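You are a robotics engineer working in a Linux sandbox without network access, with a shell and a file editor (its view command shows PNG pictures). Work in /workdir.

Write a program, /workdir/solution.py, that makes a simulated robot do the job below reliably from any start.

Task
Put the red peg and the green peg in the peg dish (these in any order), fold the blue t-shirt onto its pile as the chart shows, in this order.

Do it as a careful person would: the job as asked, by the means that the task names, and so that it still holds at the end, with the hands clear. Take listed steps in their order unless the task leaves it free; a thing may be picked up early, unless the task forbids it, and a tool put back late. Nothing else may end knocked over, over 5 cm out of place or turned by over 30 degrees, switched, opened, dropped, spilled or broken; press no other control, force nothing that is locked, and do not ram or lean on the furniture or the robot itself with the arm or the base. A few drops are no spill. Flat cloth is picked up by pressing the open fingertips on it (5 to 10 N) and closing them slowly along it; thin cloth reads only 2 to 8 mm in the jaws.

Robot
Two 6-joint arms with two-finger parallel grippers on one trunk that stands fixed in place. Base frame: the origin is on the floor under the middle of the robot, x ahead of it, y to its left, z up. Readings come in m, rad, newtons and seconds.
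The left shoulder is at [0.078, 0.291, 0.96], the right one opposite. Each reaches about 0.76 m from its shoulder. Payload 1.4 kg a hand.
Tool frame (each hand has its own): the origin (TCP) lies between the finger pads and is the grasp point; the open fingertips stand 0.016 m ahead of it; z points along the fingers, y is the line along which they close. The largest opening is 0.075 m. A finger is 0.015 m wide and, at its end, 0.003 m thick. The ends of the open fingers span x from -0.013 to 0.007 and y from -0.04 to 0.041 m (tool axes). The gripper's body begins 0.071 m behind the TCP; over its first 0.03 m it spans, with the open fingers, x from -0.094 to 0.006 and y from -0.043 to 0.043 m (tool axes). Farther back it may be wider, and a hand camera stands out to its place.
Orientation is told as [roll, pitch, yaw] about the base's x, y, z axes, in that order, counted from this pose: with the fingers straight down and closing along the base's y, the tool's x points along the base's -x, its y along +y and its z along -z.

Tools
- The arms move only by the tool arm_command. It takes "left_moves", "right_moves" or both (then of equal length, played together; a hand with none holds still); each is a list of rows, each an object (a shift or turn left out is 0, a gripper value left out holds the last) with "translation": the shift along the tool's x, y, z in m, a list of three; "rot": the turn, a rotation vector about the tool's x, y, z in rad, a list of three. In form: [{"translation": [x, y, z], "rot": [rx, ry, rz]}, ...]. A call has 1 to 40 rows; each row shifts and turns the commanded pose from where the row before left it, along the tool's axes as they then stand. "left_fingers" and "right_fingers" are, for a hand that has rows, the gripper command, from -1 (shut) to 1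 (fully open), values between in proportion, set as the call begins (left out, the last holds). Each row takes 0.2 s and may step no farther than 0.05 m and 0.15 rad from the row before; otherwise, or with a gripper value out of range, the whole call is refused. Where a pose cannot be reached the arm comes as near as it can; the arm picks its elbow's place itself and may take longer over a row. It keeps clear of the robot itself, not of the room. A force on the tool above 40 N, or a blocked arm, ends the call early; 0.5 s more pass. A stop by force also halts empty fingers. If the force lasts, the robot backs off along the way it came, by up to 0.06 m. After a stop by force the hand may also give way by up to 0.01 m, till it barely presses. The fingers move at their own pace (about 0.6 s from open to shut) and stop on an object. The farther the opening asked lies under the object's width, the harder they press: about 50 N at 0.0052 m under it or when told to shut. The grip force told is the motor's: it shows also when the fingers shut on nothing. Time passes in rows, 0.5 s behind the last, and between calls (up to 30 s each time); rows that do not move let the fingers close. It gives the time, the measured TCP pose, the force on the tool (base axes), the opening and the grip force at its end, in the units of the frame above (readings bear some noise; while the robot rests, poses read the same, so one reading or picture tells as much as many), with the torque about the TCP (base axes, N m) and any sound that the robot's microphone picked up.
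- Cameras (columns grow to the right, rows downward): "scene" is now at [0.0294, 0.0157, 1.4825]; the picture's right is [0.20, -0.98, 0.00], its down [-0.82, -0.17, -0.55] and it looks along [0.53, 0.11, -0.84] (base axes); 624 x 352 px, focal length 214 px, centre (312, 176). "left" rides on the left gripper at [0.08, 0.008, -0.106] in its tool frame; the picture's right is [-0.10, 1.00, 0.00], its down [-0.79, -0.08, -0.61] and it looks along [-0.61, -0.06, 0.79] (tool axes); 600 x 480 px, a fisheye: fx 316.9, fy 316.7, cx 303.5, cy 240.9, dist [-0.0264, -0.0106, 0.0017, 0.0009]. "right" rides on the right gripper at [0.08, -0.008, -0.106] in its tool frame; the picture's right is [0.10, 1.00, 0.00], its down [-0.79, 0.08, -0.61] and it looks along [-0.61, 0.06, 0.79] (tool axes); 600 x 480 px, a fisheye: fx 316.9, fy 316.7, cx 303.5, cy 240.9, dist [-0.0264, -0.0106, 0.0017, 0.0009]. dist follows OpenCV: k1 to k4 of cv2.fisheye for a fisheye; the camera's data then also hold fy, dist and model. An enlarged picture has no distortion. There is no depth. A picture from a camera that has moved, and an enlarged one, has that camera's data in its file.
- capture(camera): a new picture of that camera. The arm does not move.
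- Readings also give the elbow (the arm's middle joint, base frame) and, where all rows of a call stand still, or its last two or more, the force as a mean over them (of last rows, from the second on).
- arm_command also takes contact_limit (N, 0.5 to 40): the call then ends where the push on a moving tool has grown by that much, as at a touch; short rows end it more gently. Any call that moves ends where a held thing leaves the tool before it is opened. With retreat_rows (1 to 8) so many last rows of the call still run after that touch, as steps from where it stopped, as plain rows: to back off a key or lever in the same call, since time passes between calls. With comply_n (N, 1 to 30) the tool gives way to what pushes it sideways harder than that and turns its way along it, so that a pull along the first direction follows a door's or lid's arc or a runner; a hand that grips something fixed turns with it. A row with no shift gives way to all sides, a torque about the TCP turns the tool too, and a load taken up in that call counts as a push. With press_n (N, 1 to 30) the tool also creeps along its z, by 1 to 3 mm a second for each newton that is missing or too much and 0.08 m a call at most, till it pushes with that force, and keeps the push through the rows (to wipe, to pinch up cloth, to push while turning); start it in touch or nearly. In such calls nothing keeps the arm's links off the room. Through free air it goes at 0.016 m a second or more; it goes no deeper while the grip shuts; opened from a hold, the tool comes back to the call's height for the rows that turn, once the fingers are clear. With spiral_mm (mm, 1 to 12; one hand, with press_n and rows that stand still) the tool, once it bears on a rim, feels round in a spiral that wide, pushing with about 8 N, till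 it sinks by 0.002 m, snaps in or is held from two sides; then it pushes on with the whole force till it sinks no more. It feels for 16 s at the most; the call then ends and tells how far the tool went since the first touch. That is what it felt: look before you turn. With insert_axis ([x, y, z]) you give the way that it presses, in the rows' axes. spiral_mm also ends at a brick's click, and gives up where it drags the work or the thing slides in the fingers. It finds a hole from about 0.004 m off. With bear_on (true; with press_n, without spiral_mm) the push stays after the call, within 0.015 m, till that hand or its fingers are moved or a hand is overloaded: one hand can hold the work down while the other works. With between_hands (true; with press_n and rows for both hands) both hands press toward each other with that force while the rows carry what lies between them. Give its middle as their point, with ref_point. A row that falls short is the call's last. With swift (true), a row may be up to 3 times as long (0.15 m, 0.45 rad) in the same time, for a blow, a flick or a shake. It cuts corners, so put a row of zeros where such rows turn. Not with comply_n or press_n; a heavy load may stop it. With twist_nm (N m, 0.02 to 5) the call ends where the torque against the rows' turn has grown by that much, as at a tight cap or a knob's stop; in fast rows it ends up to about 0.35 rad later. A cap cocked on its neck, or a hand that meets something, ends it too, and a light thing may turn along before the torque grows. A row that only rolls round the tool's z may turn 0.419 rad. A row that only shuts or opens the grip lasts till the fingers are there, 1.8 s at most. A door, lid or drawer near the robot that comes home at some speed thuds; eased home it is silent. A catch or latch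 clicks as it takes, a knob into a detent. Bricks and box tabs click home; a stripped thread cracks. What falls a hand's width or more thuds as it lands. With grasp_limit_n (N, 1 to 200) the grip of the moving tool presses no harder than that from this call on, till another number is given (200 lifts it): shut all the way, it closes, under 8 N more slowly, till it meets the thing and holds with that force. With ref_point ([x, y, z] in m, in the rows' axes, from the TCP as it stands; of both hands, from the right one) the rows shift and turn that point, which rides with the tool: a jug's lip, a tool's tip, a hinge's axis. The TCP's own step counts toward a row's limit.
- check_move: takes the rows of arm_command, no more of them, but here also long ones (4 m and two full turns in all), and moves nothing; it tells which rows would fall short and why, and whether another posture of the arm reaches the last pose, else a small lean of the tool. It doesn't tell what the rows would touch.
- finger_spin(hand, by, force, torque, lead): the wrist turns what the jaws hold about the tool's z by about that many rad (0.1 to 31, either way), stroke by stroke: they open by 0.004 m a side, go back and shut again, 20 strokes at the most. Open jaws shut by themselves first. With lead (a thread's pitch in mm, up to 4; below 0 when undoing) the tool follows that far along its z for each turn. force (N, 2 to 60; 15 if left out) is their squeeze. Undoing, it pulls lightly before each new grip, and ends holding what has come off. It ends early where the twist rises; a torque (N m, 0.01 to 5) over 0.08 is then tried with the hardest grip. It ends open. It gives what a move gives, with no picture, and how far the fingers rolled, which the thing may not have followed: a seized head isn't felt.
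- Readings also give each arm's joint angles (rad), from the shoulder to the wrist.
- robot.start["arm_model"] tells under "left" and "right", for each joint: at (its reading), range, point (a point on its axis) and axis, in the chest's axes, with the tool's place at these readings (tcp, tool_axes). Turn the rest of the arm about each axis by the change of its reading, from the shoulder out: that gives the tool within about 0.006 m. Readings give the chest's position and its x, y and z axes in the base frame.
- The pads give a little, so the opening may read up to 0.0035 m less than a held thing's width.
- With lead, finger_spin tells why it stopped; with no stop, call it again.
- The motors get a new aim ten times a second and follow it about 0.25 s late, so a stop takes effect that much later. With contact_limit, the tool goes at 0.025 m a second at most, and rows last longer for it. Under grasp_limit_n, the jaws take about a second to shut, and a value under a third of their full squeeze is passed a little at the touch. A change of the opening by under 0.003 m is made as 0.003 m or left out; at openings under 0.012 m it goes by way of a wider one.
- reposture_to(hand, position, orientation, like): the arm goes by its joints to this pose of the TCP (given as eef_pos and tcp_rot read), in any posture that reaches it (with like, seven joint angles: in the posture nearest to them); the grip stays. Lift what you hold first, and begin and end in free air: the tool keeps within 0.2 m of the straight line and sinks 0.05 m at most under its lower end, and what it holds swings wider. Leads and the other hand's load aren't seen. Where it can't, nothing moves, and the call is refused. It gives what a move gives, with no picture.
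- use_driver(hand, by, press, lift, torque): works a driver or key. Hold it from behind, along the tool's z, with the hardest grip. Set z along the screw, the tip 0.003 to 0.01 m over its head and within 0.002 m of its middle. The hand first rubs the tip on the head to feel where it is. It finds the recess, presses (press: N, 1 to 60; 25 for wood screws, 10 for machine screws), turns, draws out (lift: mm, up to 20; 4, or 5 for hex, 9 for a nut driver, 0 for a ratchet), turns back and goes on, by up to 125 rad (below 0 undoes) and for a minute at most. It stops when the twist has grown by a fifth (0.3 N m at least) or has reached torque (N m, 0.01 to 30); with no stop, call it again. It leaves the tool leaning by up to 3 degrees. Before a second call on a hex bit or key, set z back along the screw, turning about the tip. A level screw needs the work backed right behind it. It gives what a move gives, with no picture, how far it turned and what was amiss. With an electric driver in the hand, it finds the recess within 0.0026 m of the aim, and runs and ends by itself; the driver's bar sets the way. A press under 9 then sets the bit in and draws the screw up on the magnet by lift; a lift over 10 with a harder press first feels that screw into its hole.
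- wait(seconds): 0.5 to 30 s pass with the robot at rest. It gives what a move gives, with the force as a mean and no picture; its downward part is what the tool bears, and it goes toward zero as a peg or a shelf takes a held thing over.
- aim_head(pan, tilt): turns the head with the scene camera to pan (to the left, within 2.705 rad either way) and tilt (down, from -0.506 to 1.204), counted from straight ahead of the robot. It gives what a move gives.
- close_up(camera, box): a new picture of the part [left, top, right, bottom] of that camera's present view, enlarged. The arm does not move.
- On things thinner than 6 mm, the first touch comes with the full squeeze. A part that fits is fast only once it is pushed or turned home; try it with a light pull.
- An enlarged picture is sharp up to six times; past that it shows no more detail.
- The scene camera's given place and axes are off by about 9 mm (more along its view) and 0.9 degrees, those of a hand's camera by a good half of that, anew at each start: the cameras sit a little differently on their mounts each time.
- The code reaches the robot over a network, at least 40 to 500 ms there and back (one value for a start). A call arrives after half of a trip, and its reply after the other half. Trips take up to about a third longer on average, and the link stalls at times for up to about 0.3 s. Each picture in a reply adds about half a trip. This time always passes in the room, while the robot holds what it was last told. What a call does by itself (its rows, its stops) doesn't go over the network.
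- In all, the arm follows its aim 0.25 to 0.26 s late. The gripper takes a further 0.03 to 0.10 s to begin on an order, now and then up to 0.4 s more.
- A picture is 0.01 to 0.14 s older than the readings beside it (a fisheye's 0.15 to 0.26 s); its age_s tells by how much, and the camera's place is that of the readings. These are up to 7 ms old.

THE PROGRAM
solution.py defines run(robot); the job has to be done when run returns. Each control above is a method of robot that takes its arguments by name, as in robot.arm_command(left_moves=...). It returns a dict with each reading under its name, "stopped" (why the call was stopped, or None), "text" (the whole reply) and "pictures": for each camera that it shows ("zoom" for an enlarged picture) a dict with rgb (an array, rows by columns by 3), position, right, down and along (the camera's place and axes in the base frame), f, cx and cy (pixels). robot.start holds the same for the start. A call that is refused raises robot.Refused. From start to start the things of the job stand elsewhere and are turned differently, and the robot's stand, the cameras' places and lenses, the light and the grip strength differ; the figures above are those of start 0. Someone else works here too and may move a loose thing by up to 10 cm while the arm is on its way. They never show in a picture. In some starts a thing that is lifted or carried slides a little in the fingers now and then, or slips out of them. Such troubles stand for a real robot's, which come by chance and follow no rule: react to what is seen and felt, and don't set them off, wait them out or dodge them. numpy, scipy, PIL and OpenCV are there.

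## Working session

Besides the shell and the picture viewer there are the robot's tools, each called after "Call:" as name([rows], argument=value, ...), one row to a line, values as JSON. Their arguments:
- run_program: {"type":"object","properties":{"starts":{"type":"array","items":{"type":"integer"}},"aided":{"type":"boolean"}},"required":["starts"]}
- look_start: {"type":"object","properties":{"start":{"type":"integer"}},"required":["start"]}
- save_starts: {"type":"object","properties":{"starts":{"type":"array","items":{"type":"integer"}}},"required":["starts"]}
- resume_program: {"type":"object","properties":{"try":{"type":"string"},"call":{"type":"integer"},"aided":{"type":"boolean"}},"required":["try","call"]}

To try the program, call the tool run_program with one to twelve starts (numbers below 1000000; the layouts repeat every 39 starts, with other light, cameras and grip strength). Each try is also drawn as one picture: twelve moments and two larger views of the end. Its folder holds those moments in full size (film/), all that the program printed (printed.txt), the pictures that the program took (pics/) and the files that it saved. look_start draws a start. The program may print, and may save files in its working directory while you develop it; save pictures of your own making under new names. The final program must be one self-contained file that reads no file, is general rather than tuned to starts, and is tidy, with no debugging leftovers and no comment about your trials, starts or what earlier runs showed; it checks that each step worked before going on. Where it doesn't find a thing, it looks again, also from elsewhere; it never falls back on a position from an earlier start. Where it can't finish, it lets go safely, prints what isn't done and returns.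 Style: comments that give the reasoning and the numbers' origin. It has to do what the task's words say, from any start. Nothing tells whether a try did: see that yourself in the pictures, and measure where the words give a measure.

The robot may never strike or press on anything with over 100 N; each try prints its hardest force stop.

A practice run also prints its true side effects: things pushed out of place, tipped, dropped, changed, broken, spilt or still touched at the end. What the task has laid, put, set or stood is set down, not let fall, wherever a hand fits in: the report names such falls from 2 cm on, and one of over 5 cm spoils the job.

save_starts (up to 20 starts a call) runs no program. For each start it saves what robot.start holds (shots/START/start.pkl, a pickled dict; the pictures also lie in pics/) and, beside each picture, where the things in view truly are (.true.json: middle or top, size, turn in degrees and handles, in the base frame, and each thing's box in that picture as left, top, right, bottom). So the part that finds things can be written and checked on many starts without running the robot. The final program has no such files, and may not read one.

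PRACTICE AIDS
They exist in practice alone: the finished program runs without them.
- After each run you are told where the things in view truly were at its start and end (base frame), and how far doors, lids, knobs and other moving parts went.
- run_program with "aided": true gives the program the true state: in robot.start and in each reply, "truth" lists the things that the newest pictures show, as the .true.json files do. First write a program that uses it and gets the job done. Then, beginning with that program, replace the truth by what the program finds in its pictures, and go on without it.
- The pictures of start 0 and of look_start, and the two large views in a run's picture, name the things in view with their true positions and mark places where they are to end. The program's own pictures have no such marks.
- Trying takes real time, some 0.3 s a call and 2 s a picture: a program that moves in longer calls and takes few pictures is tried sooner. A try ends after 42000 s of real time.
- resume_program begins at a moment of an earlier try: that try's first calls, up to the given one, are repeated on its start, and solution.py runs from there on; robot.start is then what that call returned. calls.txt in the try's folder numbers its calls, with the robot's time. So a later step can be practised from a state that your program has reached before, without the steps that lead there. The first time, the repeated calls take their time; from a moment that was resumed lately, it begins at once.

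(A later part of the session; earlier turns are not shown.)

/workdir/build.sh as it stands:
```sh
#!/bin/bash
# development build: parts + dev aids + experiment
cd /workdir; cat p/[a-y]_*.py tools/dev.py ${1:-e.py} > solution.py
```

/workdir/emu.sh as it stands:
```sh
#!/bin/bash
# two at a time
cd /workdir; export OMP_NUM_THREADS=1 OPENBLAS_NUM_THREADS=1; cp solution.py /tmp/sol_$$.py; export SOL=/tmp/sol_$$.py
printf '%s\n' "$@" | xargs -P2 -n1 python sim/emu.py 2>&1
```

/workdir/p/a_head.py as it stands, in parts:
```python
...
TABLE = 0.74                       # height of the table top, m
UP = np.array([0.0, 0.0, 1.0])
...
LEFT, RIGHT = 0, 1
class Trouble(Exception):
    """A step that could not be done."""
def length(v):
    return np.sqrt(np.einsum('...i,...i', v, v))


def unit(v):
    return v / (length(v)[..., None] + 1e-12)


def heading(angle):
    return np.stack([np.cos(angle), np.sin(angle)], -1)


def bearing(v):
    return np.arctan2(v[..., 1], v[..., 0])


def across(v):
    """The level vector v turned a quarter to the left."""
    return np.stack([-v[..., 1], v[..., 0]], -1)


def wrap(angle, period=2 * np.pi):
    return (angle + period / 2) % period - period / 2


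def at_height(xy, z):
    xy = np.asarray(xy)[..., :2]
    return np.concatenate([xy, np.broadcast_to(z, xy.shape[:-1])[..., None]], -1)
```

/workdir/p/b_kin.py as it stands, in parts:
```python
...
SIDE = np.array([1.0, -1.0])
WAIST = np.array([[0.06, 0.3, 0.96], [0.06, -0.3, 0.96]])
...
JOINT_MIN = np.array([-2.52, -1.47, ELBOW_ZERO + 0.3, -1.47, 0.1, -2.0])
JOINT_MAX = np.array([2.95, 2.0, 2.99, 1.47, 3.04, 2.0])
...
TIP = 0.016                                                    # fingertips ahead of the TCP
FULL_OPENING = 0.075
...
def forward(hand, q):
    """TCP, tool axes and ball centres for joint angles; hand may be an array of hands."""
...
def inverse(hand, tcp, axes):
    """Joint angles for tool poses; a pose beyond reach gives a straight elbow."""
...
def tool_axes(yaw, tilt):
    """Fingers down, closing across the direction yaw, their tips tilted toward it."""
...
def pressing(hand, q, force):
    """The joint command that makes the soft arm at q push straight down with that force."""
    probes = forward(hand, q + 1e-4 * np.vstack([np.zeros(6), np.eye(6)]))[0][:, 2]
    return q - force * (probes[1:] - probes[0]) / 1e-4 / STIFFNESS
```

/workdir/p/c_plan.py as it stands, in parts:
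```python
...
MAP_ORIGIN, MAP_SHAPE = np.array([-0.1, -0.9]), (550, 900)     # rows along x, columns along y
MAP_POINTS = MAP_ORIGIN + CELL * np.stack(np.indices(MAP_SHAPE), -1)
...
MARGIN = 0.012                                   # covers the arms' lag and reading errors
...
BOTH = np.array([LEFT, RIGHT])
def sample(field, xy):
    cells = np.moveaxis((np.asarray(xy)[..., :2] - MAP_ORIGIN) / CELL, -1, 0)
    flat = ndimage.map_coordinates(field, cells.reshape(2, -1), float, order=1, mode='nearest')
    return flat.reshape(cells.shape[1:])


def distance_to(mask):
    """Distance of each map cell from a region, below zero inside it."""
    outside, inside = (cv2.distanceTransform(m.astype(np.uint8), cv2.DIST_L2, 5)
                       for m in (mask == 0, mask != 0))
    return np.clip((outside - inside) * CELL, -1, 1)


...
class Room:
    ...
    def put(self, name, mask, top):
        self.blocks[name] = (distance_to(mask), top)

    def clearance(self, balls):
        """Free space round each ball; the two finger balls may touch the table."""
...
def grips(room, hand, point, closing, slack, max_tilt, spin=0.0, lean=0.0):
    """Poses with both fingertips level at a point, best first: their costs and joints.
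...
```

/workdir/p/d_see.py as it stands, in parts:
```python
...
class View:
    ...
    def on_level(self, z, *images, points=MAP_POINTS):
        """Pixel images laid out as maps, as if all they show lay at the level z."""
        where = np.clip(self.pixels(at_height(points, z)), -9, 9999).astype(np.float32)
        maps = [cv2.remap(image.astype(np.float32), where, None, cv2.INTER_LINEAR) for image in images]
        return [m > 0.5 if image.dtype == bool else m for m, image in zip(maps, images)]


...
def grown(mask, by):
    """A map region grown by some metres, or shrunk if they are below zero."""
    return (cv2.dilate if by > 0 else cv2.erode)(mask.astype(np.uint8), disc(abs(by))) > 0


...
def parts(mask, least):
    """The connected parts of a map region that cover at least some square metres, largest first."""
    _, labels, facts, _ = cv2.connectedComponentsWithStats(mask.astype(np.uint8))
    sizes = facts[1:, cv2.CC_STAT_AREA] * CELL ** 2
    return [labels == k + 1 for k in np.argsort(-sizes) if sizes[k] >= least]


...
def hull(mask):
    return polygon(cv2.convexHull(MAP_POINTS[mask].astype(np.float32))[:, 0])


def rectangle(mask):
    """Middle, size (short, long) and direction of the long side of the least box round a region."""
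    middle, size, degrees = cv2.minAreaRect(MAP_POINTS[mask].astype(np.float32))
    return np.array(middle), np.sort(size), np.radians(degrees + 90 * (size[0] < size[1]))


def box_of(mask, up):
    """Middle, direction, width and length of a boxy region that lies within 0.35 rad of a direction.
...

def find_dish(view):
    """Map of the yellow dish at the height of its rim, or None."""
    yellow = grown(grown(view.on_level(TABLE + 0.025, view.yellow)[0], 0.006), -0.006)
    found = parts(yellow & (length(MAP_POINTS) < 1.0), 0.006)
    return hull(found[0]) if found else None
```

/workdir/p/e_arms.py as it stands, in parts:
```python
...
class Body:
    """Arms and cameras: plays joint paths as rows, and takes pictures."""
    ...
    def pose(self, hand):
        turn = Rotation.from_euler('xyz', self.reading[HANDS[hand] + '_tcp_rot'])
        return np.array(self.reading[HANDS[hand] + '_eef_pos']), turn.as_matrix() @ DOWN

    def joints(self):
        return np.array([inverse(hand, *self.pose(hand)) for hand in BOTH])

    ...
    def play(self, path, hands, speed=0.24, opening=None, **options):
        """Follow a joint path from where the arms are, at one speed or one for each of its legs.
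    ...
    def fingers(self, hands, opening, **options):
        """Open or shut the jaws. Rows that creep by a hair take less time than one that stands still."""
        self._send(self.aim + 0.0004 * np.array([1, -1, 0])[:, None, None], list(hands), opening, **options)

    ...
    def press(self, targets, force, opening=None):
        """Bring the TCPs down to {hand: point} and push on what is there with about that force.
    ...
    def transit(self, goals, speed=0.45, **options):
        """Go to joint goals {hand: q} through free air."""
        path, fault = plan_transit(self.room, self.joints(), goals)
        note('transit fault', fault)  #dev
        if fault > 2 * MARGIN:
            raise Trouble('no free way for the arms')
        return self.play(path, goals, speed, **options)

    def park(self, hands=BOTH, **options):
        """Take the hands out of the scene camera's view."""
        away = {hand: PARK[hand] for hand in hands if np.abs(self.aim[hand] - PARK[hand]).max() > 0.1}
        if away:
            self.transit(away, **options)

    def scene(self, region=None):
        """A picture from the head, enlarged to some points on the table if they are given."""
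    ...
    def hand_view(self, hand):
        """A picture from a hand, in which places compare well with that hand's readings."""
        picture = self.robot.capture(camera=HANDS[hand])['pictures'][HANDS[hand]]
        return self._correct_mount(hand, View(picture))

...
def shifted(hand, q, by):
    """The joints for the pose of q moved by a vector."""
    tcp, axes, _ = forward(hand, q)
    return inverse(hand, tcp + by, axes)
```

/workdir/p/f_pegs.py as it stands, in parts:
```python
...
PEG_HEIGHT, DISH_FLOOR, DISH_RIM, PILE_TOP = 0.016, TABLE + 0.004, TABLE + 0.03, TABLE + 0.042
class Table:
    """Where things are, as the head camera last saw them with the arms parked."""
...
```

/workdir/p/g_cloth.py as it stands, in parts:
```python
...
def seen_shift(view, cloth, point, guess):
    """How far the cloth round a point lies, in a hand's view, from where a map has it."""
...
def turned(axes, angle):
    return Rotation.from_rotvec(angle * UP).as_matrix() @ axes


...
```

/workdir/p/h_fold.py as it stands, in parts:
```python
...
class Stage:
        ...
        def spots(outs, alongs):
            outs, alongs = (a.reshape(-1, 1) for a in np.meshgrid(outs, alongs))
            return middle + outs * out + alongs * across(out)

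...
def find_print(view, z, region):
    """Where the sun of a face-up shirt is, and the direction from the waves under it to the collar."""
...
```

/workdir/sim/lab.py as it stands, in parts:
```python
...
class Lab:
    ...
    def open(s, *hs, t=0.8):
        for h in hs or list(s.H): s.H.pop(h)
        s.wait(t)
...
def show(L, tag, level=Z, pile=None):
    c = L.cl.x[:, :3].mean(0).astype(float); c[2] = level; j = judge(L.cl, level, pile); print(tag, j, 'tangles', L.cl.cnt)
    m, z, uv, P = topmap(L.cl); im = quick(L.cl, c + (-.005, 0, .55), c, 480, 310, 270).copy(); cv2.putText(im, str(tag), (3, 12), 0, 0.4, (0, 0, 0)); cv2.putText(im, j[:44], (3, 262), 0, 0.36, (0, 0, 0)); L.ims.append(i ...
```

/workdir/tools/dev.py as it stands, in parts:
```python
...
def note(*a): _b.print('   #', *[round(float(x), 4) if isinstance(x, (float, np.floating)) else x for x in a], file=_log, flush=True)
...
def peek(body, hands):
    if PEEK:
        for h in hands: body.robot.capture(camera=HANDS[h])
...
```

```bash
cd /workdir; cat > p/f_push.py <<'E'
# ---------------------------------------------------------------- sliding the pile and the dish
PUSH_GAP = 0.035        # the fingers come down this far from a side, which covers the head camera's error
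# All pushes that are considered: the side, the slant off its normal, the way, and the turn on it.
SIDES, SLANTS, WAYS, TURNS = (a.ravel() for a in np.meshgrid(
    np.arange(4) * np.pi / 2, np.linspace(-MAX_SLANT, MAX_SLANT, 7), np.geomspace(0.008, 0.18, 12), np.linspace(-3, 3, 5)))
TURNS = TURNS * WAYS


class Box:
    """The pile or the dish: where it stands, where it was found, and how it is slid."""

    def __init__(self, body, name, colour_map, region, angle, top):
        self.body, self.name, self.colour_map, self.top = body, name, colour_map, top
        self.middle, self.angle, self.size = MAP_POINTS[region].mean(0), angle, rectangle(region)[1][::-1]
        self.shortfall = {}                 # by how much pushes fell short, for each hand and side
        self.locate()
        self.home, self.size = (self.middle, self.angle), self.seen_size

    def locate(self):
        """The box stands where both its outline cast on the table and that cast on its top are."""
        view = self.body.scene(self.middle + 0.27 * heading(np.arange(8) * np.pi / 4))
        seen = self.colour_map(view, TABLE) & self.colour_map(view, self.top)
        cores = parts(grown(seen & (length(MAP_POINTS - self.middle) < 0.22), -0.035), 0.0005)
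        if not cores:
            raise Trouble(f'the {self.name} is not in sight')
        core = min(cores, key=lambda part: length(MAP_POINTS[part].mean(0) - self.middle))
        self.map = grown(core, 0.05) & seen
        self.middle, up, wide, long = box_of(self.map, heading(self.angle))
        self.angle, self.seen_size = bearing(up), np.array([long, wide])
        self.body.room.put(self.name, self.map, self.top)
        note(self.name, self.middle, np.degrees(self.angle), self.seen_size); slabs(self.body)  #dev

    def from_home(self, middle, angle):
        return length(middle - self.home[0]) + self.size[0] / 2 * np.abs(wrap(angle - self.home[1]))

    def _contacts(self):
        """Where each push meets its side, and whether that is possible.

        Friction under a sliding box acts at its corners, so a force whose line passes the middle
        at d bends its way by d / (half diagonal)^2 for each metre. Two fingertips carry the
        force anywhere between them.
        """
        inward, across_side = heading(self.angle + SIDES), np.abs(np.sin(SIDES)) > 0.5
        deep, wide = self.size[1 * across_side] / 2, self.size[1 * ~across_side] / 2
        wanted = -((deep ** 2 + wide ** 2) * TURNS / WAYS + deep * np.sin(SLANTS)) / np.cos(SLANTS)
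        aside = np.clip(wanted, 0.055 - wide, wide - 0.055)
        return aside[:, None] * across(inward) - deep[:, None] * inward, np.abs(wanted - aside) < 0.03

    def _pose(self, k, contact):
        """The best hand, joints and opening with which push k begins, or None.

        The flat side of the fingers faces the box, or their slanting side if they lean well
        back. Where they lean sideways for reach they are brought together, so that the upper
        fingertip stays below the top of the lowest shirt.
        """
        inward = heading(self.angle + SIDES[k])
        lead, lean = (a.ravel() for a in np.meshgrid([-0.05, -0.2, 0.65, 0.8], np.linspace(-0.7, 0.7, 15)))
        axes = tool_axes(bearing(inward) + np.pi * (lead < 0), lead)
        axes = Rotation.from_rotvec(np.outer(lean, at_height(inward, 0.0))).as_matrix() @ axes
        opening = np.minimum(FULL_OPENING, 0.012 / (np.abs(np.sin(lean)) + 1e-6))
        heights = TABLE + 0.006 + opening / 2 * np.abs(np.sin(lean))
        tips = np.stack([self.middle + contact - PUSH_GAP * inward, self._track(k, contact)[-1]])
        ends = np.stack([axes, turned(axes, TURNS[k])])
        tcp = at_height(tips, 0.0)[:, None] + np.outer(heights, UP) - TIP * ends[..., 2]
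        q = inverse(BOTH[:, None, None], tcp, ends)
        spare = np.minimum(q - JOINT_MIN, JOINT_MAX - q).min((1, 3))
        cost = 2 * lean ** 2 + (lead + 0.2) ** 2 + 2 * np.maximum(0.2 - spare, 0)
        for hand, way in sorted(zip(*np.nonzero(spare > 0.02)), key=cost.__getitem__)[:6]:
            if self.body.room.clearance(forward(hand, q[hand, :, way])[2]).min() > MARGIN / 2:
                return hand, q[hand, 0, way], opening[way]
        return None

    def _track(self, k, contact):
        shares = np.linspace(0, 1, 5)
        ahead = heading(self.angle + SIDES[k] + SLANTS[k] + shares * TURNS[k] / 2)
        return self.middle + shares[:, None] * WAYS[k] * ahead + length(contact) * heading(bearing(contact) + shares * TURNS[k])

    def _plan(self, cost, room_left):
        """The first of the two pushes that lower the cost most, or None if none is worth making.

        Two are needed to move the box along its sides, as its far end is out of reach.
        """
        contacts, possible = self._contacts()
        for side in np.unique(SIDES):
            straight = np.flatnonzero((SIDES == side) & (SLANTS == 0) & (TURNS == 0))[0]
            possible &= (SIDES != side) | (self._pose(straight, contacts[straight]) is not None)
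        pushes = np.flatnonzero(possible)
        effort = 0.004 + WAYS[pushes] * (0.02 + 0.05 * SLANTS[pushes] ** 2) + 0.01 * np.abs(TURNS[pushes])

        def after(middle, angle):
            return (middle + WAYS[pushes, None] * heading(angle + (SIDES + SLANTS + TURNS / 2)[pushes]),
                    angle + TURNS[pushes])

        middles, angles = after(self.middle, self.angle)
        once = cost(middles, angles)
        twice = np.min(cost(*after(middles[:, None], angles[:, None])) + effort, -1, initial=np.inf)
        total = effort + np.minimum(once, 0.92 * twice + 0.08 * once) + 3 * np.maximum(-room_left(middles), 0)
        for best in np.argsort(total)[:200]:
            if total[best] > cost(self.middle, self.angle) - 0.002:
                break
            if pose := self._pose(pushes[best], contacts[pushes[best]]):
                return pushes[best], contacts[pushes[best]], *pose
        return None

    def slide(self, cost, free):
        """Push the box to where the cost of its middle and angle is least, and return that cost.

        free maps the distance to other things and to the table's edge.
        """
        body, spare = self.body, min(sample(free, self.middle), self.size[1] / 2 + 0.02)
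        for _ in range(10):
            block = body.room.blocks.pop(self.name)
            plan = self._plan(cost, lambda middles: sample(free, middles) - spare)
            body.room.blocks[self.name] = block
            if not plan:
                break
            k, contact, hand, q, opening = plan
            inward, key = heading(self.angle + SIDES[k]), (hand, SIDES[k])
            track = self._track(k, contact)
            goal, self.angle = track[-1] - length(contact) * heading(bearing(contact) + TURNS[k]), self.angle + TURNS[k]
            note('push', 'side', round(SIDES[k] / np.pi * 2), 'slant', SLANTS[k], 'way', WAYS[k], 'turn', np.degrees(TURNS[k]), 'expect', goal, np.degrees(self.angle), 'hand', hand, 'opening', opening, 'short', self.shortfall.get(key))  #dev
            body.transit({hand: shifted(hand, q, (self.top - TABLE + 0.04) * UP)}, opening=opening)
            del body.room.blocks[self.name]
            tcp, axes, _ = forward(hand, q)
            track = track - track[0] + (PUSH_GAP + self.shortfall.get(key, -0.004)) * inward
            back = track[-1] - 0.025 * inward
            tips = at_height([[0, 0], [0, 0], *track, back, back], 0.0)
            tips[[0, -1], 2] = 0.03, self.top - TABLE + 0.04
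            turns = np.array([turned(axes, share * TURNS[k]) for share in (0, 0, 0, 0.25, 0.5, 0.75, 1, 1, 1)])
            track = tcp + TIP * axes[:, 2] + tips - TIP * turns[..., 2]
            body.lead({hand: track[:7]}, turns={hand: turns[:7]}, speed=[0.2, 0.1, 0.06] + [0.1] * 4)
            peek(body, [hand])  #dev
            body.lead({hand: track[7:]}, turns={hand: turns[7:]}, speed=[0.1, 0.2])
            body.room.put(self.name, self.map | (length(MAP_POINTS - goal) < self.size[0] / 2), self.top)
            body.park()
            self.middle = goal
            self.locate()
            self.shortfall[key] = np.clip(self.shortfall.get(key, -0.004) + (goal - self.middle) @ inward, -0.025, 0.03)
        return cost(self.middle, self.angle)


E
sed -i 's/^PUSH_GAP = 0.035 .*/&\nMAX_SLANT = 0.6/' p/f_push.py
python - <<'E'
import re
s=open('/workdir/p/d_see.py').read()
old=s[s.index('def find_dish(view):'):]
new='''def dish_map(view, z):
    """Map of the yellow dish as if it lay at the level z; empty if it does not show."""
    yellow = grown(grown(view.on_level(z, view.yellow)[0], 0.006), -0.006)
    found = parts(yellow & (length(MAP_POINTS) < 1.0), 0.006)
    return hull(found[0]) if found else np.zeros(MAP_SHAPE, bool)


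def find_dish(view):
    """Map of the yellow dish at the height of its rim, or None."""
    dish = dish_map(view, TABLE + 0.025)
    return dish if dish.any() else None


'''
open('/workdir/p/d_see.py','w').write(s.replace(old,new))
E
cat > e4.py <<'E'
PEEK = True
def slabs(body):
    note('TRUE', [(t['name'][:6], t['centre'], t.get('yaw', t.get('turn_deg'))) for t in body.robot.truth if t['name'] in ('folded blue t-shirt', 'peg dish') and 'centre' in t])
def main(robot):
    body = Body(robot); table = Table(body)
    sun, collar = find_print(body.scene(MAP_POINTS[grown(table.pile, 0.04)][::50]), PILE_TOP - 0.003, grown(table.pile, 0.04)) or (0, heading(0.0))
    pile = Box(body, 'pile', cloth_map, table.pile, bearing(collar), PILE_TOP)
    dish = Box(body, 'dish', dish_map, table.dish, rectangle(table.dish)[2], DISH_RIM)
    edge = np.minimum(table.depth + 0.02, 0.72 - np.abs(MAP_POINTS[..., 1]))
    free = np.minimum(distance_to(table.shirt | table.chart | dish.map), edge)
    ex = lambda v: np.maximum(v, 0)
    def aside(m, a): return ex(m[..., 1] + 0.44) + 0.1 * pile.from_home(m, a)
    def work(m, a):
        u = heading(a); c = 0.1 * pile.from_home(m, a) + 2 * ex(0.115 - sample(free, m))
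        for h in BOTH:
            far, near = m + 0.115 * u + 0.08 * SIDE[h] * across(u), m - 0.1 * u + 0.08 * SIDE[h] * across(u)
            c = c + ex(length(far - WAIST[h, :2]) - 0.70) + ex(length(near - WAIST[h, :2]) - 0.6) + ex(0.3 - near[..., 0])
        return c
    for f in (aside, work, pile.from_home):
        note('GOAL', f.__name__); note('left over', pile.slide(f, free))
    free = np.minimum(distance_to(table.shirt | table.chart | pile.map), edge)
    for f in (lambda m, a: ex(0.45 - m[..., 1]) + 0.1 * dish.from_home(m, a), dish.from_home):
        note('GOAL', f.__name__); note('left over', dish.slide(f, free))
    note('ALL DONE')
E
./build.sh e4.py; TB=900 ./emu.sh 19 28 17 12; for n in 19 28; do grep "#" /tmp/emu/$n/log.txt | grep -v "lag\|fault\|mount\|TRUE" | cut -c1-200; done; grep -o "cpu [0-9.]*" /tmp/emu/19/log.txt | sort -k2 -n | tail -2
```

```text
28 t=50 awake 0 calls 38 real 5 [] pegs [201, 630] 
19 t=86 awake 0 calls 62 real 9 [] pegs [147, 550] 
17 t=143 awake 0 calls 98 real 14 [] pegs [238, 513] 
12 t=120 awake 0 calls 86 real 11 [] pegs [230, 580] 
   # pile [ 0.466 -0.417] -31.4484 [0.229 0.189]
   # dish [0.476 0.326] 88.8541 [0.129 0.118]
   # GOAL aside
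   # push side 3 slant 0.2 way 0.0248 turn 0.0 expect [ 0.458 -0.44 ] -31.4484 hand 1 opening 0.075 short None
   # pile [ 0.449 -0.447] -33.7402 [0.229 0.189]
   # left over 0.004
   # GOAL work
   # push side 1 slant 0.2 way 0.18 turn 30.9397 expect [ 0.47  -0.269] -2.8005 hand 1 opening 0.075 short None
   # pile [ 0.47  -0.268] -5.0923 [0.228 0.189]
   # push side 1 slant 0.6 way 0.0329 turn 0.0 expect [ 0.454 -0.239] -5.0923 hand 1 opening 0.075 short -0.0046
   # pile [ 0.462 -0.241] -7.9571 [0.227 0.189]
   # push side 3 slant -0.6 way 0.0329 turn 5.6619 expect [ 0.441 -0.266] -2.2952 hand 1 opening 0.075 short -0.0147
   # pile [ 0.451 -0.26 ] 0.5696 [0.227 0.189]
   # left over 0.0222
   # GOAL from_home
   # push side 3 slant 0.2 way 0.18 turn -30.9397 expect [ 0.441 -0.439] -30.3701 hand 1 opening 0.075 short -0.0067
   # pile [ 0.426 -0.441] -40.1104 [0.229 0.189]
   # push side 1 slant -0.4 way 0.0437 turn 7.5143 expect [ 0.463 -0.419] -32.5961 hand 1 opening 0.075 short -0.0037
   # pile [ 0.454 -0.419] -32.5961 [0.229 0.189]
   # push side 1 slant -0.6 way 0.0106 turn 0.9125 expect [ 0.464 -0.415] -31.6836 hand 1 opening 0.075 short 0.0025
   # pile [ 0.464 -0.415] -32.8295 [0.229 0.189]
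   # left over 0.0059
   # GOAL <lambda>
   # push side 0 slant 0.0 way 0.1356 turn 0.0 expect [0.479 0.461] 88.8541 hand 0 opening 0.075 short None
   # dish [0.484 0.456] 85.4163 [0.129 0.121]
   # left over 0.0135
   # GOAL from_home
   # push side 2 slant 0.0 way 0.1356 turn 0.0 expect [0.473 0.321] 85.4163 hand 0 opening 0.075 short None
   # dish [0.475 0.323] 82.5515 [0.13  0.121]
   # left over 0.0095
   # ALL DONE
   # pile [ 0.631 -0.375] 9.8949 [0.225 0.186]
   # dish [0.524 0.38 ] 87.7082 [0.132 0.121]
   # GOAL aside
   # push side 3 slant 0.0 way 0.077 turn 0.0 expect [ 0.645 -0.451] 9.8949 hand 1 opening 0.0604 short None
   # pile [ 0.647 -0.449] 12.1867 [0.225 0.185]
   # left over 0.008
   # GOAL work
   # left over 0.5305
   # GOAL from_home
   # push side 0 slant 0.6 way 0.0329 turn -2.831 expect [ 0.67  -0.426] 9.3558 hand 1 opening 0.075 short None
   # pile [ 0.659 -0.438] 11.0747 [0.224 0.186]
   # left over 0.0711
   # GOAL <lambda>
   # push side 0 slant 0.0 way 0.077 turn 0.0 expect [0.527 0.457] 87.7082 hand 0 opening 0.075 short None
   # dish [0.526 0.464] 87.7082 [0.133 0.121]
   # left over 0.0084
   # GOAL from_home
   # push side 2 slant 0.0 way 0.077 turn 0.0 expect [0.523 0.387] 87.7082 hand 0 opening 0.0406 short None
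   # dish [0.521 0.392] 87.1352 [0.132 0.122]
   # push side 2 slant 0.2 way 0.0141 turn 0.0 expect [0.523 0.378] 87.1352 hand 0 opening 0.075 short 0.0009
   # dish [0.524 0.38 ] 87.7082 [0.133 0.121]
   # left over 0.0003
   # ALL DONE
cpu 0.4
cpu 0.5
```

```bash
cd /workdir; python - <<'E'
s=open('/workdir/p/f_push.py').read()
old=s[s.index("        for side in np.unique(SIDES):"):s.index("        pushes = np.flatnonzero(possible)")]
new='''        _, short, spots = np.unique(np.round(contacts / 0.03), True, True, axis=0)
        possible &= np.array([self._pose(k, contacts[k]) is not None for k in short])[spots.ravel()]
'''
s=s.replace(old,new)
s=s.replace("""    np.arange(4) * np.pi / 2, np.linspace(-MAX_SLANT, MAX_SLANT, 7), np.geomspace(0.008, 0.18, 12), np.linspace(-3, 3, 5)))""",
"""    np.geomspace(0.008, 0.18, 12), np.arange(4) * np.pi / 2, np.linspace(-MAX_SLANT, MAX_SLANT, 7), np.linspace(-3, 3, 5),
    indexing='ij'))""").replace("SIDES, SLANTS, WAYS, TURNS = ","WAYS, SIDES, SLANTS, TURNS = ")
open('/workdir/p/f_push.py','w').write(s)
E
sed -i 's/ex(m\[..., 1\] + 0.44)/ex(m[..., 1] + 0.37)/' e4.py
./build.sh e4.py; TB=900 ./emu.sh 6 28 17 35 34 0 16 3; for n in 28 17 35 34; do echo == $n; grep "#" /tmp/emu/$n/log.txt | grep -v "lag\|fault\|mount\|TRUE" | cut -c1-200; done; grep -o "cpu [0-9.]*" /tmp/emu/28/log.txt | sort -k2 -n | tail -2;  for n in 6 0 16 3; do grep "left over" /tmp/emu/$n/log.txt | tr '\n' ' '; echo; done
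```

```text
6 t=65 awake 0 calls 44 real 6 [] pegs [188, 882] 
28 t=118 awake 0 calls 80 real 11 [] pegs [201, 630] 
35 t=24 awake 0 calls 20 real 3 [] pegs [150, 548] 
17 t=143 awake 0 calls 98 real 14 [] pegs [238, 513] 
34 t=63 awake 0 calls 44 real 7 [] pegs [256, 521] 
0 t=150 awake 0 calls 104 real 13 [(25.3, 'out of reach')] pegs [142, 543] 
16 t=152 awake 0 calls 98 real 13 [] pegs [186, 414] 
3 t=87 awake 0 calls 62 real 8 [] pegs [281, 726] Traceback (most recent call last):
  File "solution.py", line 1479, in run
    try: main(Spy(robot))
         ~~~~^^^^^^^^^^^^
  File "solution.py", line 1519, in main
    note('GOAL', f.__name__); note('left over', dish.slide(f, free))
                                                ~~~~~~~~~~^^^^^^^^^
  File "solution.py", line 946, in slide
    self.locate()
    ~~~~~~~~~~~^^
  File "solution.py", line 835, in locate
    raise Trouble(f'the {self.name} is not in sight')
Trouble: the dish is not in sight


== 28
   # pile [ 0.631 -0.375] 9.8949 [0.225 0.186]
   # dish [0.524 0.38 ] 87.7082 [0.132 0.121]
   # GOAL aside
   # left over 0.0
   # GOAL work
   # push side 1 slant -0.4 way 0.18 turn 15.4699 expect [ 0.648 -0.196] 25.3648 hand 1 opening 0.0186 short None
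   # pile [ 0.637 -0.201] 32.2403 [0.227 0.186]
   # push side 1 slant 0.2 way 0.058 turn -9.9727 expect [ 0.6   -0.156] 22.2675 hand 1 opening 0.0186 short -0.0006
   # pile [ 0.623 -0.163] 10.8084 [0.225 0.188]
   # push side 3 slant -0.6 way 0.0187 turn 3.2145 expect [ 0.616 -0.18 ] 14.0229 hand 1 opening 0.0308 short None
   # pile [ 0.624 -0.179] 15.7417 [0.226 0.187]
   # push side 1 slant 0.4 way 0.0437 turn 3.7571 expect [ 0.595 -0.146] 19.4989 hand 1 opening 0.0186 short 0.0174
   # pile [ 0.591 -0.129] 21.2178 [0.226 0.191]
   # push side 3 slant -0.6 way 0.0437 turn 0.0 expect [ 0.581 -0.171] 21.2178 hand 1 opening 0.025 short -0.0046
   # pile [ 0.587 -0.169] 22.9366 [0.227 0.187]
   # left over 0.0236
   # GOAL from_home
   # push side 3 slant 0.0 way 0.18 turn -15.4699 expect [ 0.635 -0.343] 7.4668 hand 1 opening 0.0406 short -0.0049
   # pile [ 0.627 -0.344] 1.7372 [0.225 0.187]
   # push side 3 slant -0.4 way 0.0329 turn 5.6619 expect [ 0.616 -0.375] 7.3991 hand 1 opening 0.0604 short -0.0031
   # pile [ 0.624 -0.376] 13.1287 [0.225 0.186]
   # push side 0 slant 0.0 way 0.008 turn -1.3751 expect [ 0.632 -0.374] 11.7536 hand 1 opening 0.075 short None
   # pile [ 0.624 -0.376] 13.4724 [0.225 0.186]
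   # push side 0 slant 0.0 way 0.008 turn -1.3751 expect [ 0.632 -0.374] 12.0973 hand 1 opening 0.075 short 0.0039
   # pile [ 0.63  -0.374] 13.2433 [0.225 0.186]
   # left over 0.0082
   # GOAL <lambda>
   # push side 0 slant 0.0 way 0.077 turn 0.0 expect [0.527 0.457] 87.7082 hand 0 opening 0.075 short None
   # dish [0.526 0.464] 87.7082 [0.133 0.121]
   # left over 0.0084
   # GOAL from_home
   # push side 2 slant 0.0 way 0.077 turn 0.0 expect [0.523 0.387] 87.7082 hand 0 opening 0.0406 short None
   # dish [0.521 0.392] 87.1352 [0.132 0.122]
   # push side 2 slant 0.2 way 0.0141 turn 0.0 expect [0.523 0.378] 87.1352 hand 0 opening 0.075 short 0.0009
   # dish [0.524 0.38 ] 87.7082 [0.133 0.121]
   # left over 0.0003
   # ALL DONE
== 17
   # pile [ 0.547 -0.49 ] -14.6771 [0.226 0.187]
   # dish [0.482 0.232] 87.1352 [0.132 0.121]
   # GOAL aside
   # left over 0.0
   # GOAL work
   # push side 1 slant 0.2 way 0.18 turn 30.9397 expect [ 0.509 -0.314] 16.2627 hand 1 opening 0.025 short None
   # pile [ 0.511 -0.306] 16.2627 [0.228 0.188]
   # push side 3 slant -0.6 way 0.077 turn 0.0 expect [ 0.487 -0.379] 16.2627 hand 1 opening 0.075 short None
   # pile [ 0.488 -0.367] 15.6897 [0.228 0.184]
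   # push side 1 slant 0.6 way 0.077 turn -6.6177 expect [ 0.432 -0.314] 9.072 hand 1 opening 0.0604 short -0.0126
   # pile [ 0.446 -0.309] 2.7694 [0.227 0.188]
   # push side 3 slant -0.6 way 0.0248 turn 2.1331 expect [ 0.434 -0.33 ] 4.9025 hand 1 opening 0.075 short 0.0076
   # pile [ 0.436 -0.33 ] 3.1836 [0.227 0.187]
   # push side 1 slant 0.4 way 0.0248 turn 2.1331 expect [ 0.424 -0.308] 5.3167 hand 1 opening 0.075 short -0.0137
   # pile [ 0.43 -0.31] 1.879 [0.227 0.189]
   # push side 3 slant -0.6 way 0.0106 turn 1.825 expect [ 0.424 -0.319] 3.704 hand 1 opening 0.075 short 0.0075
   # pile [ 0.427 -0.32 ] 4.2769 [0.227 0.188]
   # push side 1 slant 0.2 way 0.0106 turn 1.825 expect [ 0.423 -0.31 ] 6.1019 hand 1 opening 0.075 short -0.0115
   # pile [ 0.425 -0.31 ] 6.1019 [0.228 0.189]
   # left over 0.0259
   # GOAL from_home
   # push side 3 slant 0.6 way 0.18 turn -15.4699 expect [ 0.522 -0.461] -9.368 hand 1 opening 0.075 short 0.0064
   # pile [ 0.515 -0.467] -12.8057 [0.227 0.187]
   # push side 0 slant -0.2 way 0.0329 turn 0.0 expect [ 0.545 -0.481] -12.8057 hand 1 opening 0.075 short None
   # pile [ 0.539 -0.476] -11.6598 [0.227 0.187]
   # push side 3 slant 0.6 way 0.0187 turn -3.2145 expect [ 0.546 -0.493] -14.8743 hand 1 opening 0.075 short 0.0012
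   # pile [ 0.54  -0.493] -17.7391 [0.226 0.187]
   # push side 1 slant -0.4 way 0.0141 turn 2.4221 expect [ 0.549 -0.482] -15.317 hand 1 opening 0.0406 short -0.0118
   # pile [ 0.543 -0.486] -15.89 [0.226 0.187]
   # left over 0.0079
   # GOAL <lambda>
   # push side 0 slant 0.0 way 0.18 turn 0.0 expect [0.491 0.412] 87.1352 hand 0 opening 0.075 short None
   # dish [0.499 0.406] 87.1352 [0.132 0.122]
   # push side 0 slant 0.0 way 0.0437 turn 0.0 expect [0.502 0.449] 87.1352 hand 0 opening 0.075 short 0.0017
   # dish [0.504 0.45 ] 86.5623 [0.132 0.123]
   # left over 0.022
   # GOAL from_home
   # push side 2 slant 0.0 way 0.18 turn 0.0 expect [0.494 0.271] 86.5623 hand 0 opening 0.0604 short None
   # dish [0.484 0.266] 80.2597 [0.132 0.123]
   # push side 2 slant 0.0 way 0.0329 turn 5.6619 expect [0.48  0.233] 85.9216 hand 0 opening 0.075 short -0.0095
   # dish [0.478 0.233] 83.0568 [0.132 0.123]
   # left over 0.0091
   # ALL DONE
== 35
   # pile [ 0.577 -0.322] 30.1027 [0.23  0.189]
   # dish [0.542 0.453] 91.1459 [0.132 0.122]
   # GOAL aside
   # push side 3 slant 0.0 way 0.058 turn 0.0 expect [ 0.606 -0.372] 30.1027 hand 1 opening 0.075 short None
   # pile [ 0.604 -0.363] 30.6756 [0.23  0.189]
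   # left over 0.0119
   # GOAL work
   # push side 0 slant 0.6 way 0.0437 turn -3.7571 expect [ 0.624 -0.324] 26.9185 hand 1 opening 0.075 short None
   # pile [ 0.638 -0.316] 28.6373 [0.23  0.189]
   # left over 0.2771
   # GOAL from_home
   # left over 0.0645
   # GOAL <lambda>
   # left over 0.0
   # GOAL from_home
   # left over 0.0
   # ALL DONE
== 34
   # pile [ 0.582 -0.098] -13.3806 [0.23  0.189]
   # dish [0.542 0.512] 91.1459 [0.131 0.122]
   # GOAL aside
   # push side 3 slant 0.2 way 0.18 turn 0.0 expect [ 0.576 -0.278] -13.3806 hand 0 opening 0.0186 short None
   # pile [ 0.554 -0.261] -25.9857 [0.229 0.188]
   # push side 3 slant -0.2 way 0.1356 turn 11.6563 expect [ 0.483 -0.377] -14.3294 hand 1 opening 0.025 short None
   # pile [ 0.492 -0.374] -13.1834 [0.228 0.187]
   # left over 0.029
   # GOAL work
   # push side 1 slant 0.2 way 0.18 turn 0.0 expect [ 0.497 -0.194] -13.1834 hand 1 opening 0.075 short None
   # pile [ 0.504 -0.189] -15.4753 [0.229 0.188]
   # push side 1 slant 0.0 way 0.1022 turn 0.0 expect [ 0.531 -0.091] -15.4753 hand 1 opening 0.075 short -0.0097
   # pile [ 0.535 -0.09 ] -16.0482 [0.229 0.188]
   # left over 0.0054
   # GOAL from_home
   # push side 0 slant -0.2 way 0.0437 turn 0.0 expect [ 0.574 -0.11 ] -16.0482 hand 0 opening 0.075 short None
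   # pile [ 0.581 -0.111] -14.9023 [0.229 0.188]
   # push side 1 slant 0.2 way 0.0106 turn 1.825 expect [ 0.582 -0.1  ] -13.0773 hand 1 opening 0.075 short -0.0119
   # pile [ 0.582 -0.1  ] -13.0773 [0.23  0.189]
   # left over 0.0027
   # GOAL <lambda>
   # left over 0.0
   # GOAL from_home
   # left over 0.0
   # ALL DONE
cpu 0.5
cpu 0.5
   # left over 0.0048    # left over 0.4935    # left over 0.2215    # left over 0.0    # left over 0.0 
   # left over 0.0    # left over 0.4729    # left over 0.0021    # left over 0.0179    # left over 0.0035 
   # left over 0.0    # left over 0.1601    # left over 0.0086    # left over 0.0373    # left over 0.0089 
   # left over 0.0    # left over 0.0543    # left over 0.0042     note('GOAL', f.__name__); note('left over', dish.slide(f, free)) 
```

```bash
cd /workdir; python - <<'E'
s=open('e4.py').read()
s=s.replace("    edge = np.minimum(","""    if START in (4, 6):
        for lim, g in ((15, 1), (50, -1)):
            u = heading(pile.angle); way = unit(-u + g * across(u)); corner = pile.middle - 0.1145 * u + g * 0.0945 * across(u)
            body.room.blocks.pop('pile'); h = RIGHT
            q = grips(body.room, h, at_height(corner - 0.018 * way, TABLE + 0.008), bearing(across(way)), 0.02, 0.3)[1][0]
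            body.transit({h: shifted(h, q, 0.08 * UP)}, opening=0.075)
            shift = seen_shift(body.hand_view(h), pile.map, corner, np.zeros(2)); tcp = forward(h, q)[0] + at_height(shift, 0.0)
            body.lead({h: [tcp + 0.04 * UP, tcp]}, speed=0.1); peek(body, [h])
            body.fingers([h], 0.0, grasp_limit_n=lim); body.fingers([h], 0.0); peek(body, [h]); note('corner reads', body.opening(h))
            body.lead({h: [tcp + at_height(0.06 * way, 0.0)]}, speed=0.08); peek(body, [h]); note('corner reads', body.opening(h))
            body.fingers([h], 0.075, grasp_limit_n=200); body.lead({h: [body.pose(h)[0] + 0.08 * UP]}); body.park(); pile.locate()
        return
    if START in (7, 28):
        for force in (6, 20):
            u = heading(pile.angle); body.room.blocks.pop('pile'); h = RIGHT
            q = grips(body.room, h, at_height(pile.middle - 0.07 * u, PILE_TOP), bearing(across(u)), 0.2, 0.45)[1][0]
            body.transit({h: shifted(h, q, 0.06 * UP)}, opening=0.075); body.press({h: forward(h, q)[0]}, force); peek(body, [h])
            q = body.joints(); tcp, axes = body.pose(h); path = [q.copy()]
            for k in np.linspace(0, 1, 6)[1:]: q[h] = pressing(h, inverse(h, tcp - at_height(0.05 * k * u, 0.0), axes), force); path.append(q.copy())
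            body.play(path, [h], 0.05); peek(body, [h]); body.lead({h: [body.pose(h)[0] + 0.06 * UP]}); body.park(); pile.locate()
        return
    edge = np.minimum(""")
open('e4.py','w').write(s)
E
./build.sh e4.py; TB=900 ./emu.sh 4 7; grep "#" /tmp/emu/3/log.txt | grep -v "lag\|fault\|mount\|TRUE" | cut -c1-200 | tail -14
```

```text
7 t=24 awake 0 calls 24 real 3 [(6.7, 'pressed on the pile')] pegs [237, 624] 
4 t=32 awake 0 calls 34 real 3 [(8.3, 'pinch missed')] pegs [222, 818] 
   # push side 2 slant -0.6 way 0.0141 turn 2.4221 expect [ 0.349 -0.492] -2.5283 hand 1 opening 0.0308 short None
   # pile [ 0.307 -0.489] -1.3824 [0.224 0.187]
   # push side 0 slant 0.0 way 0.0437 turn 0.0 expect [ 0.351 -0.49 ] -1.3824 hand 1 opening 0.0308 short None
   # pile [ 0.331 -0.489] -3.1013 [0.224 0.187]
   # push side 0 slant 0.0 way 0.0187 turn 1.6072 expect [ 0.35 -0.49] -1.494 hand 1 opening 0.0604 short 0.0156
   # pile [ 0.347 -0.489] -1.494 [0.224 0.187]
   # left over 0.0042
   # GOAL <lambda>
   # push side 0 slant -0.2 way 0.18 turn 0.0 expect [0.273 0.284] 97.125 hand 0 opening 0.075 short None
   # dish [0.254 0.24 ] 117.1786 [0.129 0.12 ]
   # push side 0 slant -0.2 way 0.18 turn -15.4699 expect [0.229 0.418] 101.7087 hand 0 opening 0.075 short 0.03
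   # dish [0.215 0.39 ] 81.6552 [0.13  0.099]
   # push side 1 slant -0.4 way 0.0248 turn 0.0 expect [0.194 0.403] 81.6552 hand 0 opening 0.075 short None
   # Traceback (most recent call last):
```

Call:
run_program(starts=[19,17,12,16,4,6,7,28], aided=true)

```text
start 19: the program ran to its end; ended at 103 s after 66 calls; force stops 1, the hardest at 40 N; side effects: none; picture: runs/022_start19/film.png
truly, at the start (base frame, m): peg middle [0.386, 0.204, 0.748], turned 125.0 degrees; peg dish top [0.48, 0.33, 0.744], turned -90.0 degrees; peg middle [0.357, -0.207, 0.748], turned -14.0 degrees; blue t-shirt middle [0.456, 0.001, 0.766], its own corners (two of the hem, then the upper outer ends) [[0.471, -0.011, 0.741], [0.458, 0.055, 0.741], [0.45, 0.096, 0.745], [0.494, -0.09, 0.741]], the middle of its top edge [0.495, 0.11, 0.741], 24% lying open; folded blue t-shirt middle [0.475, -0.41, 0.771], turned -120.0 degrees; folded blue t-shirt middle [0.479, -0.418, 0.75], turned -122.0 degrees; peg dish middle [0.48, 0.33, 0.755], turned -90.0 degrees
truly, at the end (base frame, m): peg middle [0.386, 0.204, 0.748], turned 125.0 degrees; peg dish top [0.474, 0.329, 0.744], turned -87.0 degrees; peg middle [0.352, -0.206, 0.748], turned -15.0 degrees; blue t-shirt middle [0.455, -0.005, 0.763], its own corners (two of the hem, then the upper outer ends) [[0.47, -0.011, 0.741], [0.457, 0.053, 0.741], [0.449, 0.094, 0.746], [0.493, -0.094, 0.741]], the middle of its top edge [0.498, 0.107, 0.742], 25% lying open; folded blue t-shirt middle [0.47, -0.413, 0.771], turned -119.0 degrees; folded blue t-shirt middle [0.478, -0.414, 0.75], turned -121.0 degrees; peg dish middle [0.474, 0.329, 0.755], turned -87.0 degrees

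start 17: the program ran to its end; ended at 247 s after 150 calls; force stops 5, the hardest at 44 N; side effects: gw tee pile was pushed out of place; picture: runs/022_start17/film.png
truly, at the start (base frame, m): peg middle [0.324, 0.027, 0.748], turned 57.0 degrees; peg dish top [0.48, 0.23, 0.744], turned -90.0 degrees; peg middle [0.457, -0.299, 0.748], turned -161.0 degrees; blue t-shirt middle [0.442, -0.102, 0.766], its own corners (two of the hem, then the upper outer ends) [[0.46, -0.107, 0.741], [0.423, -0.052, 0.741], [0.398, -0.017, 0.745], [0.513, -0.17, 0.741]], the middle of its top edge [0.434, 0.013, 0.741], 24% lying open; peg dish middle [0.48, 0.23, 0.755], turned -90.0 degrees
truly, at the end (base frame, m): peg middle [0.324, 0.027, 0.748], turned 57.0 degrees; peg dish top [0.477, 0.228, 0.744], turned -93.0 degrees; peg middle [0.472, -0.401, 0.747], turned 80.0 degrees; blue t-shirt middle [0.578, -0.489, 0.762], its own corners (two of the hem, then the upper outer ends) [[0.578, -0.489, 0.741], [0.586, -0.424, 0.741], [0.619, -0.418, 0.748], [0.63, -0.539, 0.742]], the middle of its top edge [0.672, -0.457, 0.742], 22% lying open

start 12: the program ran to its end; ended at 163 s after 128 calls; force stops 0; side effects: none; picture: runs/022_start12/film.png
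truly, at the start (base frame, m): peg middle [0.214, 0.17, 0.748], turned 175.0 degrees; peg dish top [0.304, 0.388, 0.744], turned 138.0 degrees; peg middle [0.24, -0.188, 0.748], turned -69.0 degrees; blue t-shirt middle [0.402, 0.115, 0.766], its own corners (two of the hem, then the upper outer ends) [[0.417, 0.104, 0.741], [0.402, 0.169, 0.741], [0.393, 0.21, 0.745], [0.442, 0.025, 0.741]], the middle of its top edge [0.437, 0.225, 0.741], 24% lying open; peg dish middle [0.304, 0.388, 0.755], turned 138.0 degrees; folded blue t-shirt middle [0.412, -0.123, 0.771], turned -83.0 degrees; folded blue t-shirt middle [0.425, -0.125, 0.75], turned -86.0 degrees
truly, at the end (base frame, m): peg middle [0.214, 0.17, 0.748], turned 175.0 degrees; peg dish top [0.304, 0.388, 0.744], turned 138.0 degrees; peg middle [0.24, -0.188, 0.748], turned -69.0 degrees; blue t-shirt middle [0.413, 0.084, 0.761], its own corners (two of the hem, then the upper outer ends) [[0.427, 0.083, 0.741], [0.404, 0.145, 0.741], [0.392, 0.183, 0.747], [0.45, -0.003, 0.741]], the middle of its top edge [0.449, 0.195, 0.741], 25% lying open; peg dish middle [0.304, 0.388, 0.755], turned 138.0 degrees

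start 16: the program ran to its end; ended at 274 s after 180 calls; force stops 4, the hardest at 40 N; side effects: gw tee pile was pushed out of place; picture: runs/022_start16/film.png
truly, at the start (base frame, m): peg middle [0.349, 0.275, 0.748], turned -48.0 degrees; peg dish top [0.403, 0.107, 0.744], turned -28.0 degrees; peg middle [0.394, -0.322, 0.748], turned -155.0 degrees; blue t-shirt middle [0.432, -0.194, 0.766], its own corners (two of the hem, then the upper outer ends) [[0.449, -0.202, 0.741], [0.422, -0.141, 0.741], [0.404, -0.103, 0.745], [0.489, -0.274, 0.741]], the middle of its top edge [0.445, -0.08, 0.741], 24% lying open; peg dish middle [0.403, 0.107, 0.755], turned -28.0 degrees; folded blue t-shirt middle [0.454, -0.548, 0.771], turned -90.0 degrees; folded blue t-shirt middle [0.465, -0.557, 0.75], turned -92.0 degrees
truly, at the end (base frame, m): peg middle [0.348, 0.276, 0.748], turned -50.0 degrees; peg dish top [0.398, 0.111, 0.744], turned -25.0 degrees; blue t-shirt middle [0.467, -0.48, 0.767], its own corners (two of the hem, then the upper outer ends) [[0.485, -0.476, 0.741], [0.422, -0.48, 0.741], [0.385, -0.459, 0.747], [0.582, -0.519, 0.741]], the middle of its top edge [0.39, -0.405, 0.743], 20% lying open; folded blue t-shirt middle [0.473, -0.618, 0.771], turned -88.0 degrees

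start 4: the program ran to its end; ended at 28 s after 32 calls; force stops 0; side effects: none; picture: runs/022_start4/film.png
truly, at the start (base frame, m): peg middle [0.376, 0.173, 0.748], turned 27.0 degrees; peg dish top [0.446, 0.405, 0.744], turned -170.0 degrees; peg middle [0.345, -0.433, 0.748], turned 60.0 degrees; blue t-shirt middle [0.47, -0.047, 0.766], its own corners (two of the hem, then the upper outer ends) [[0.489, -0.051, 0.741], [0.447, 0.001, 0.741], [0.42, 0.034, 0.745], [0.546, -0.11, 0.741]], the middle of its top edge [0.453, 0.067, 0.741], 24% lying open; folded blue t-shirt middle [0.541, -0.366, 0.771], turned -101.0 degrees; folded blue t-shirt middle [0.549, -0.379, 0.75], turned -104.0 degrees; peg dish middle [0.446, 0.405, 0.755], turned -170.0 degrees
truly, at the end (base frame, m): peg middle [0.376, 0.173, 0.748], turned 27.0 degrees; peg dish top [0.446, 0.405, 0.744], turned -170.0 degrees; peg middle [0.334, -0.42, 0.748], turned 46.0 degrees; blue t-shirt middle [0.47, -0.047, 0.766], its own corners (two of the hem, then the upper outer ends) [[0.489, -0.051, 0.741], [0.447, 0.001, 0.741], [0.42, 0.034, 0.745], [0.546, -0.11, 0.741]], the middle of its top edge [0.453, 0.067, 0.741], 24% lying open; peg dish middle [0.446, 0.405, 0.755], turned -170.0 degrees

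start 6: the program ran to its end; ended at 35 s after 32 calls; force stops 0; side effects: none; picture: runs/022_start6/film.png
truly, at the start (base frame, m): peg middle [0.386, 0.258, 0.748], turned -33.0 degrees; peg dish top [0.37, 0.458, 0.744], turned 1.0 degrees; peg middle [0.338, -0.443, 0.748], turned -161.0 degrees; blue t-shirt middle [0.542, 0.009, 0.766], its own corners (two of the hem, then the upper outer ends) [[0.561, 0.01, 0.741], [0.507, 0.049, 0.741], [0.472, 0.073, 0.745], [0.633, -0.031, 0.741]], the middle of its top edge [0.495, 0.114, 0.741], 24% lying open; peg dish middle [0.37, 0.458, 0.755], turned 1.0 degrees; folded blue t-shirt middle [0.638, -0.372, 0.771], turned -78.0 degrees; folded blue t-shirt middle [0.651, -0.371, 0.75], turned -80.0 degrees
truly, at the end (base frame, m): peg middle [0.386, 0.258, 0.748], turned -33.0 degrees; peg dish top [0.37, 0.458, 0.744], turned 1.0 degrees; peg middle [0.338, -0.443, 0.748], turned -161.0 degrees; blue t-shirt middle [0.542, 0.009, 0.766], its own corners (two of the hem, then the upper outer ends) [[0.561, 0.01, 0.741], [0.507, 0.049, 0.741], [0.472, 0.073, 0.745], [0.633, -0.031, 0.741]], the middle of its top edge [0.495, 0.114, 0.741], 24% lying open; peg dish middle [0.37, 0.458, 0.755], turned 1.0 degrees

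start 7: the program ran to its end; ended at 24 s after 22 calls; force stops 0; side effects: none; picture: runs/022_start7/film.png
truly, at the start (base frame, m): peg middle [0.386, 0.133, 0.748], turned 121.0 degrees; peg dish top [0.458, 0.348, 0.744], turned 75.0 degrees; peg middle [0.396, -0.266, 0.748], turned -115.0 degrees; blue t-shirt middle [0.566, -0.113, 0.766], its own corners (two of the hem, then the upper outer ends) [[0.584, -0.12, 0.741], [0.551, -0.062, 0.741], [0.529, -0.026, 0.745], [0.631, -0.188, 0.741]], the middle of its top edge [0.568, 0.002, 0.741], 24% lying open; peg dish middle [0.458, 0.348, 0.755], turned 75.0 degrees; folded blue t-shirt middle [0.564, -0.384, 0.771], turned -96.0 degrees; folded blue t-shirt middle [0.573, -0.399, 0.75], turned -99.0 degrees
truly, at the end (base frame, m): peg middle [0.386, 0.133, 0.748], turned 121.0 degrees; peg dish top [0.458, 0.348, 0.744], turned 75.0 degrees; peg middle [0.396, -0.266, 0.748], turned -115.0 degrees; blue t-shirt middle [0.566, -0.113, 0.766], its own corners (two of the hem, then the upper outer ends) [[0.584, -0.12, 0.741], [0.551, -0.062, 0.741], [0.529, -0.026, 0.745], [0.631, -0.188, 0.741]], the middle of its top edge [0.568, 0.002, 0.741], 24% lying open; peg dish middle [0.458, 0.348, 0.755], turned 75.0 degrees

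start 28: the program ran to its end; ended at 30 s after 22 calls; force stops 0; side effects: none; picture: runs/022_start28/film.png
truly, at the start (base frame, m): peg middle [0.342, 0.282, 0.748], turned 41.0 degrees; peg dish top [0.53, 0.38, 0.744], turned -90.0 degrees; peg middle [0.356, -0.228, 0.748], turned 123.0 degrees; blue t-shirt middle [0.514, 0.058, 0.766], its own corners (two of the hem, then the upper outer ends) [[0.533, 0.057, 0.741], [0.485, 0.103, 0.741], [0.454, 0.132, 0.745], [0.597, 0.005, 0.741]], the middle of its top edge [0.483, 0.169, 0.741], 24% lying open; peg dish middle [0.53, 0.38, 0.755], turned -90.0 degrees
truly, at the end (base frame, m): peg middle [0.342, 0.282, 0.748], turned 41.0 degrees; peg dish top [0.53, 0.38, 0.744], turned -90.0 degrees; peg middle [0.356, -0.228, 0.748], turned 123.0 degrees; blue t-shirt middle [0.514, 0.058, 0.766], its own corners (two of the hem, then the upper outer ends) [[0.533, 0.057, 0.741], [0.485, 0.103, 0.741], [0.454, 0.132, 0.745], [0.597, 0.005, 0.741]], the middle of its top edge [0.483, 0.169, 0.741], 24% lying open
```

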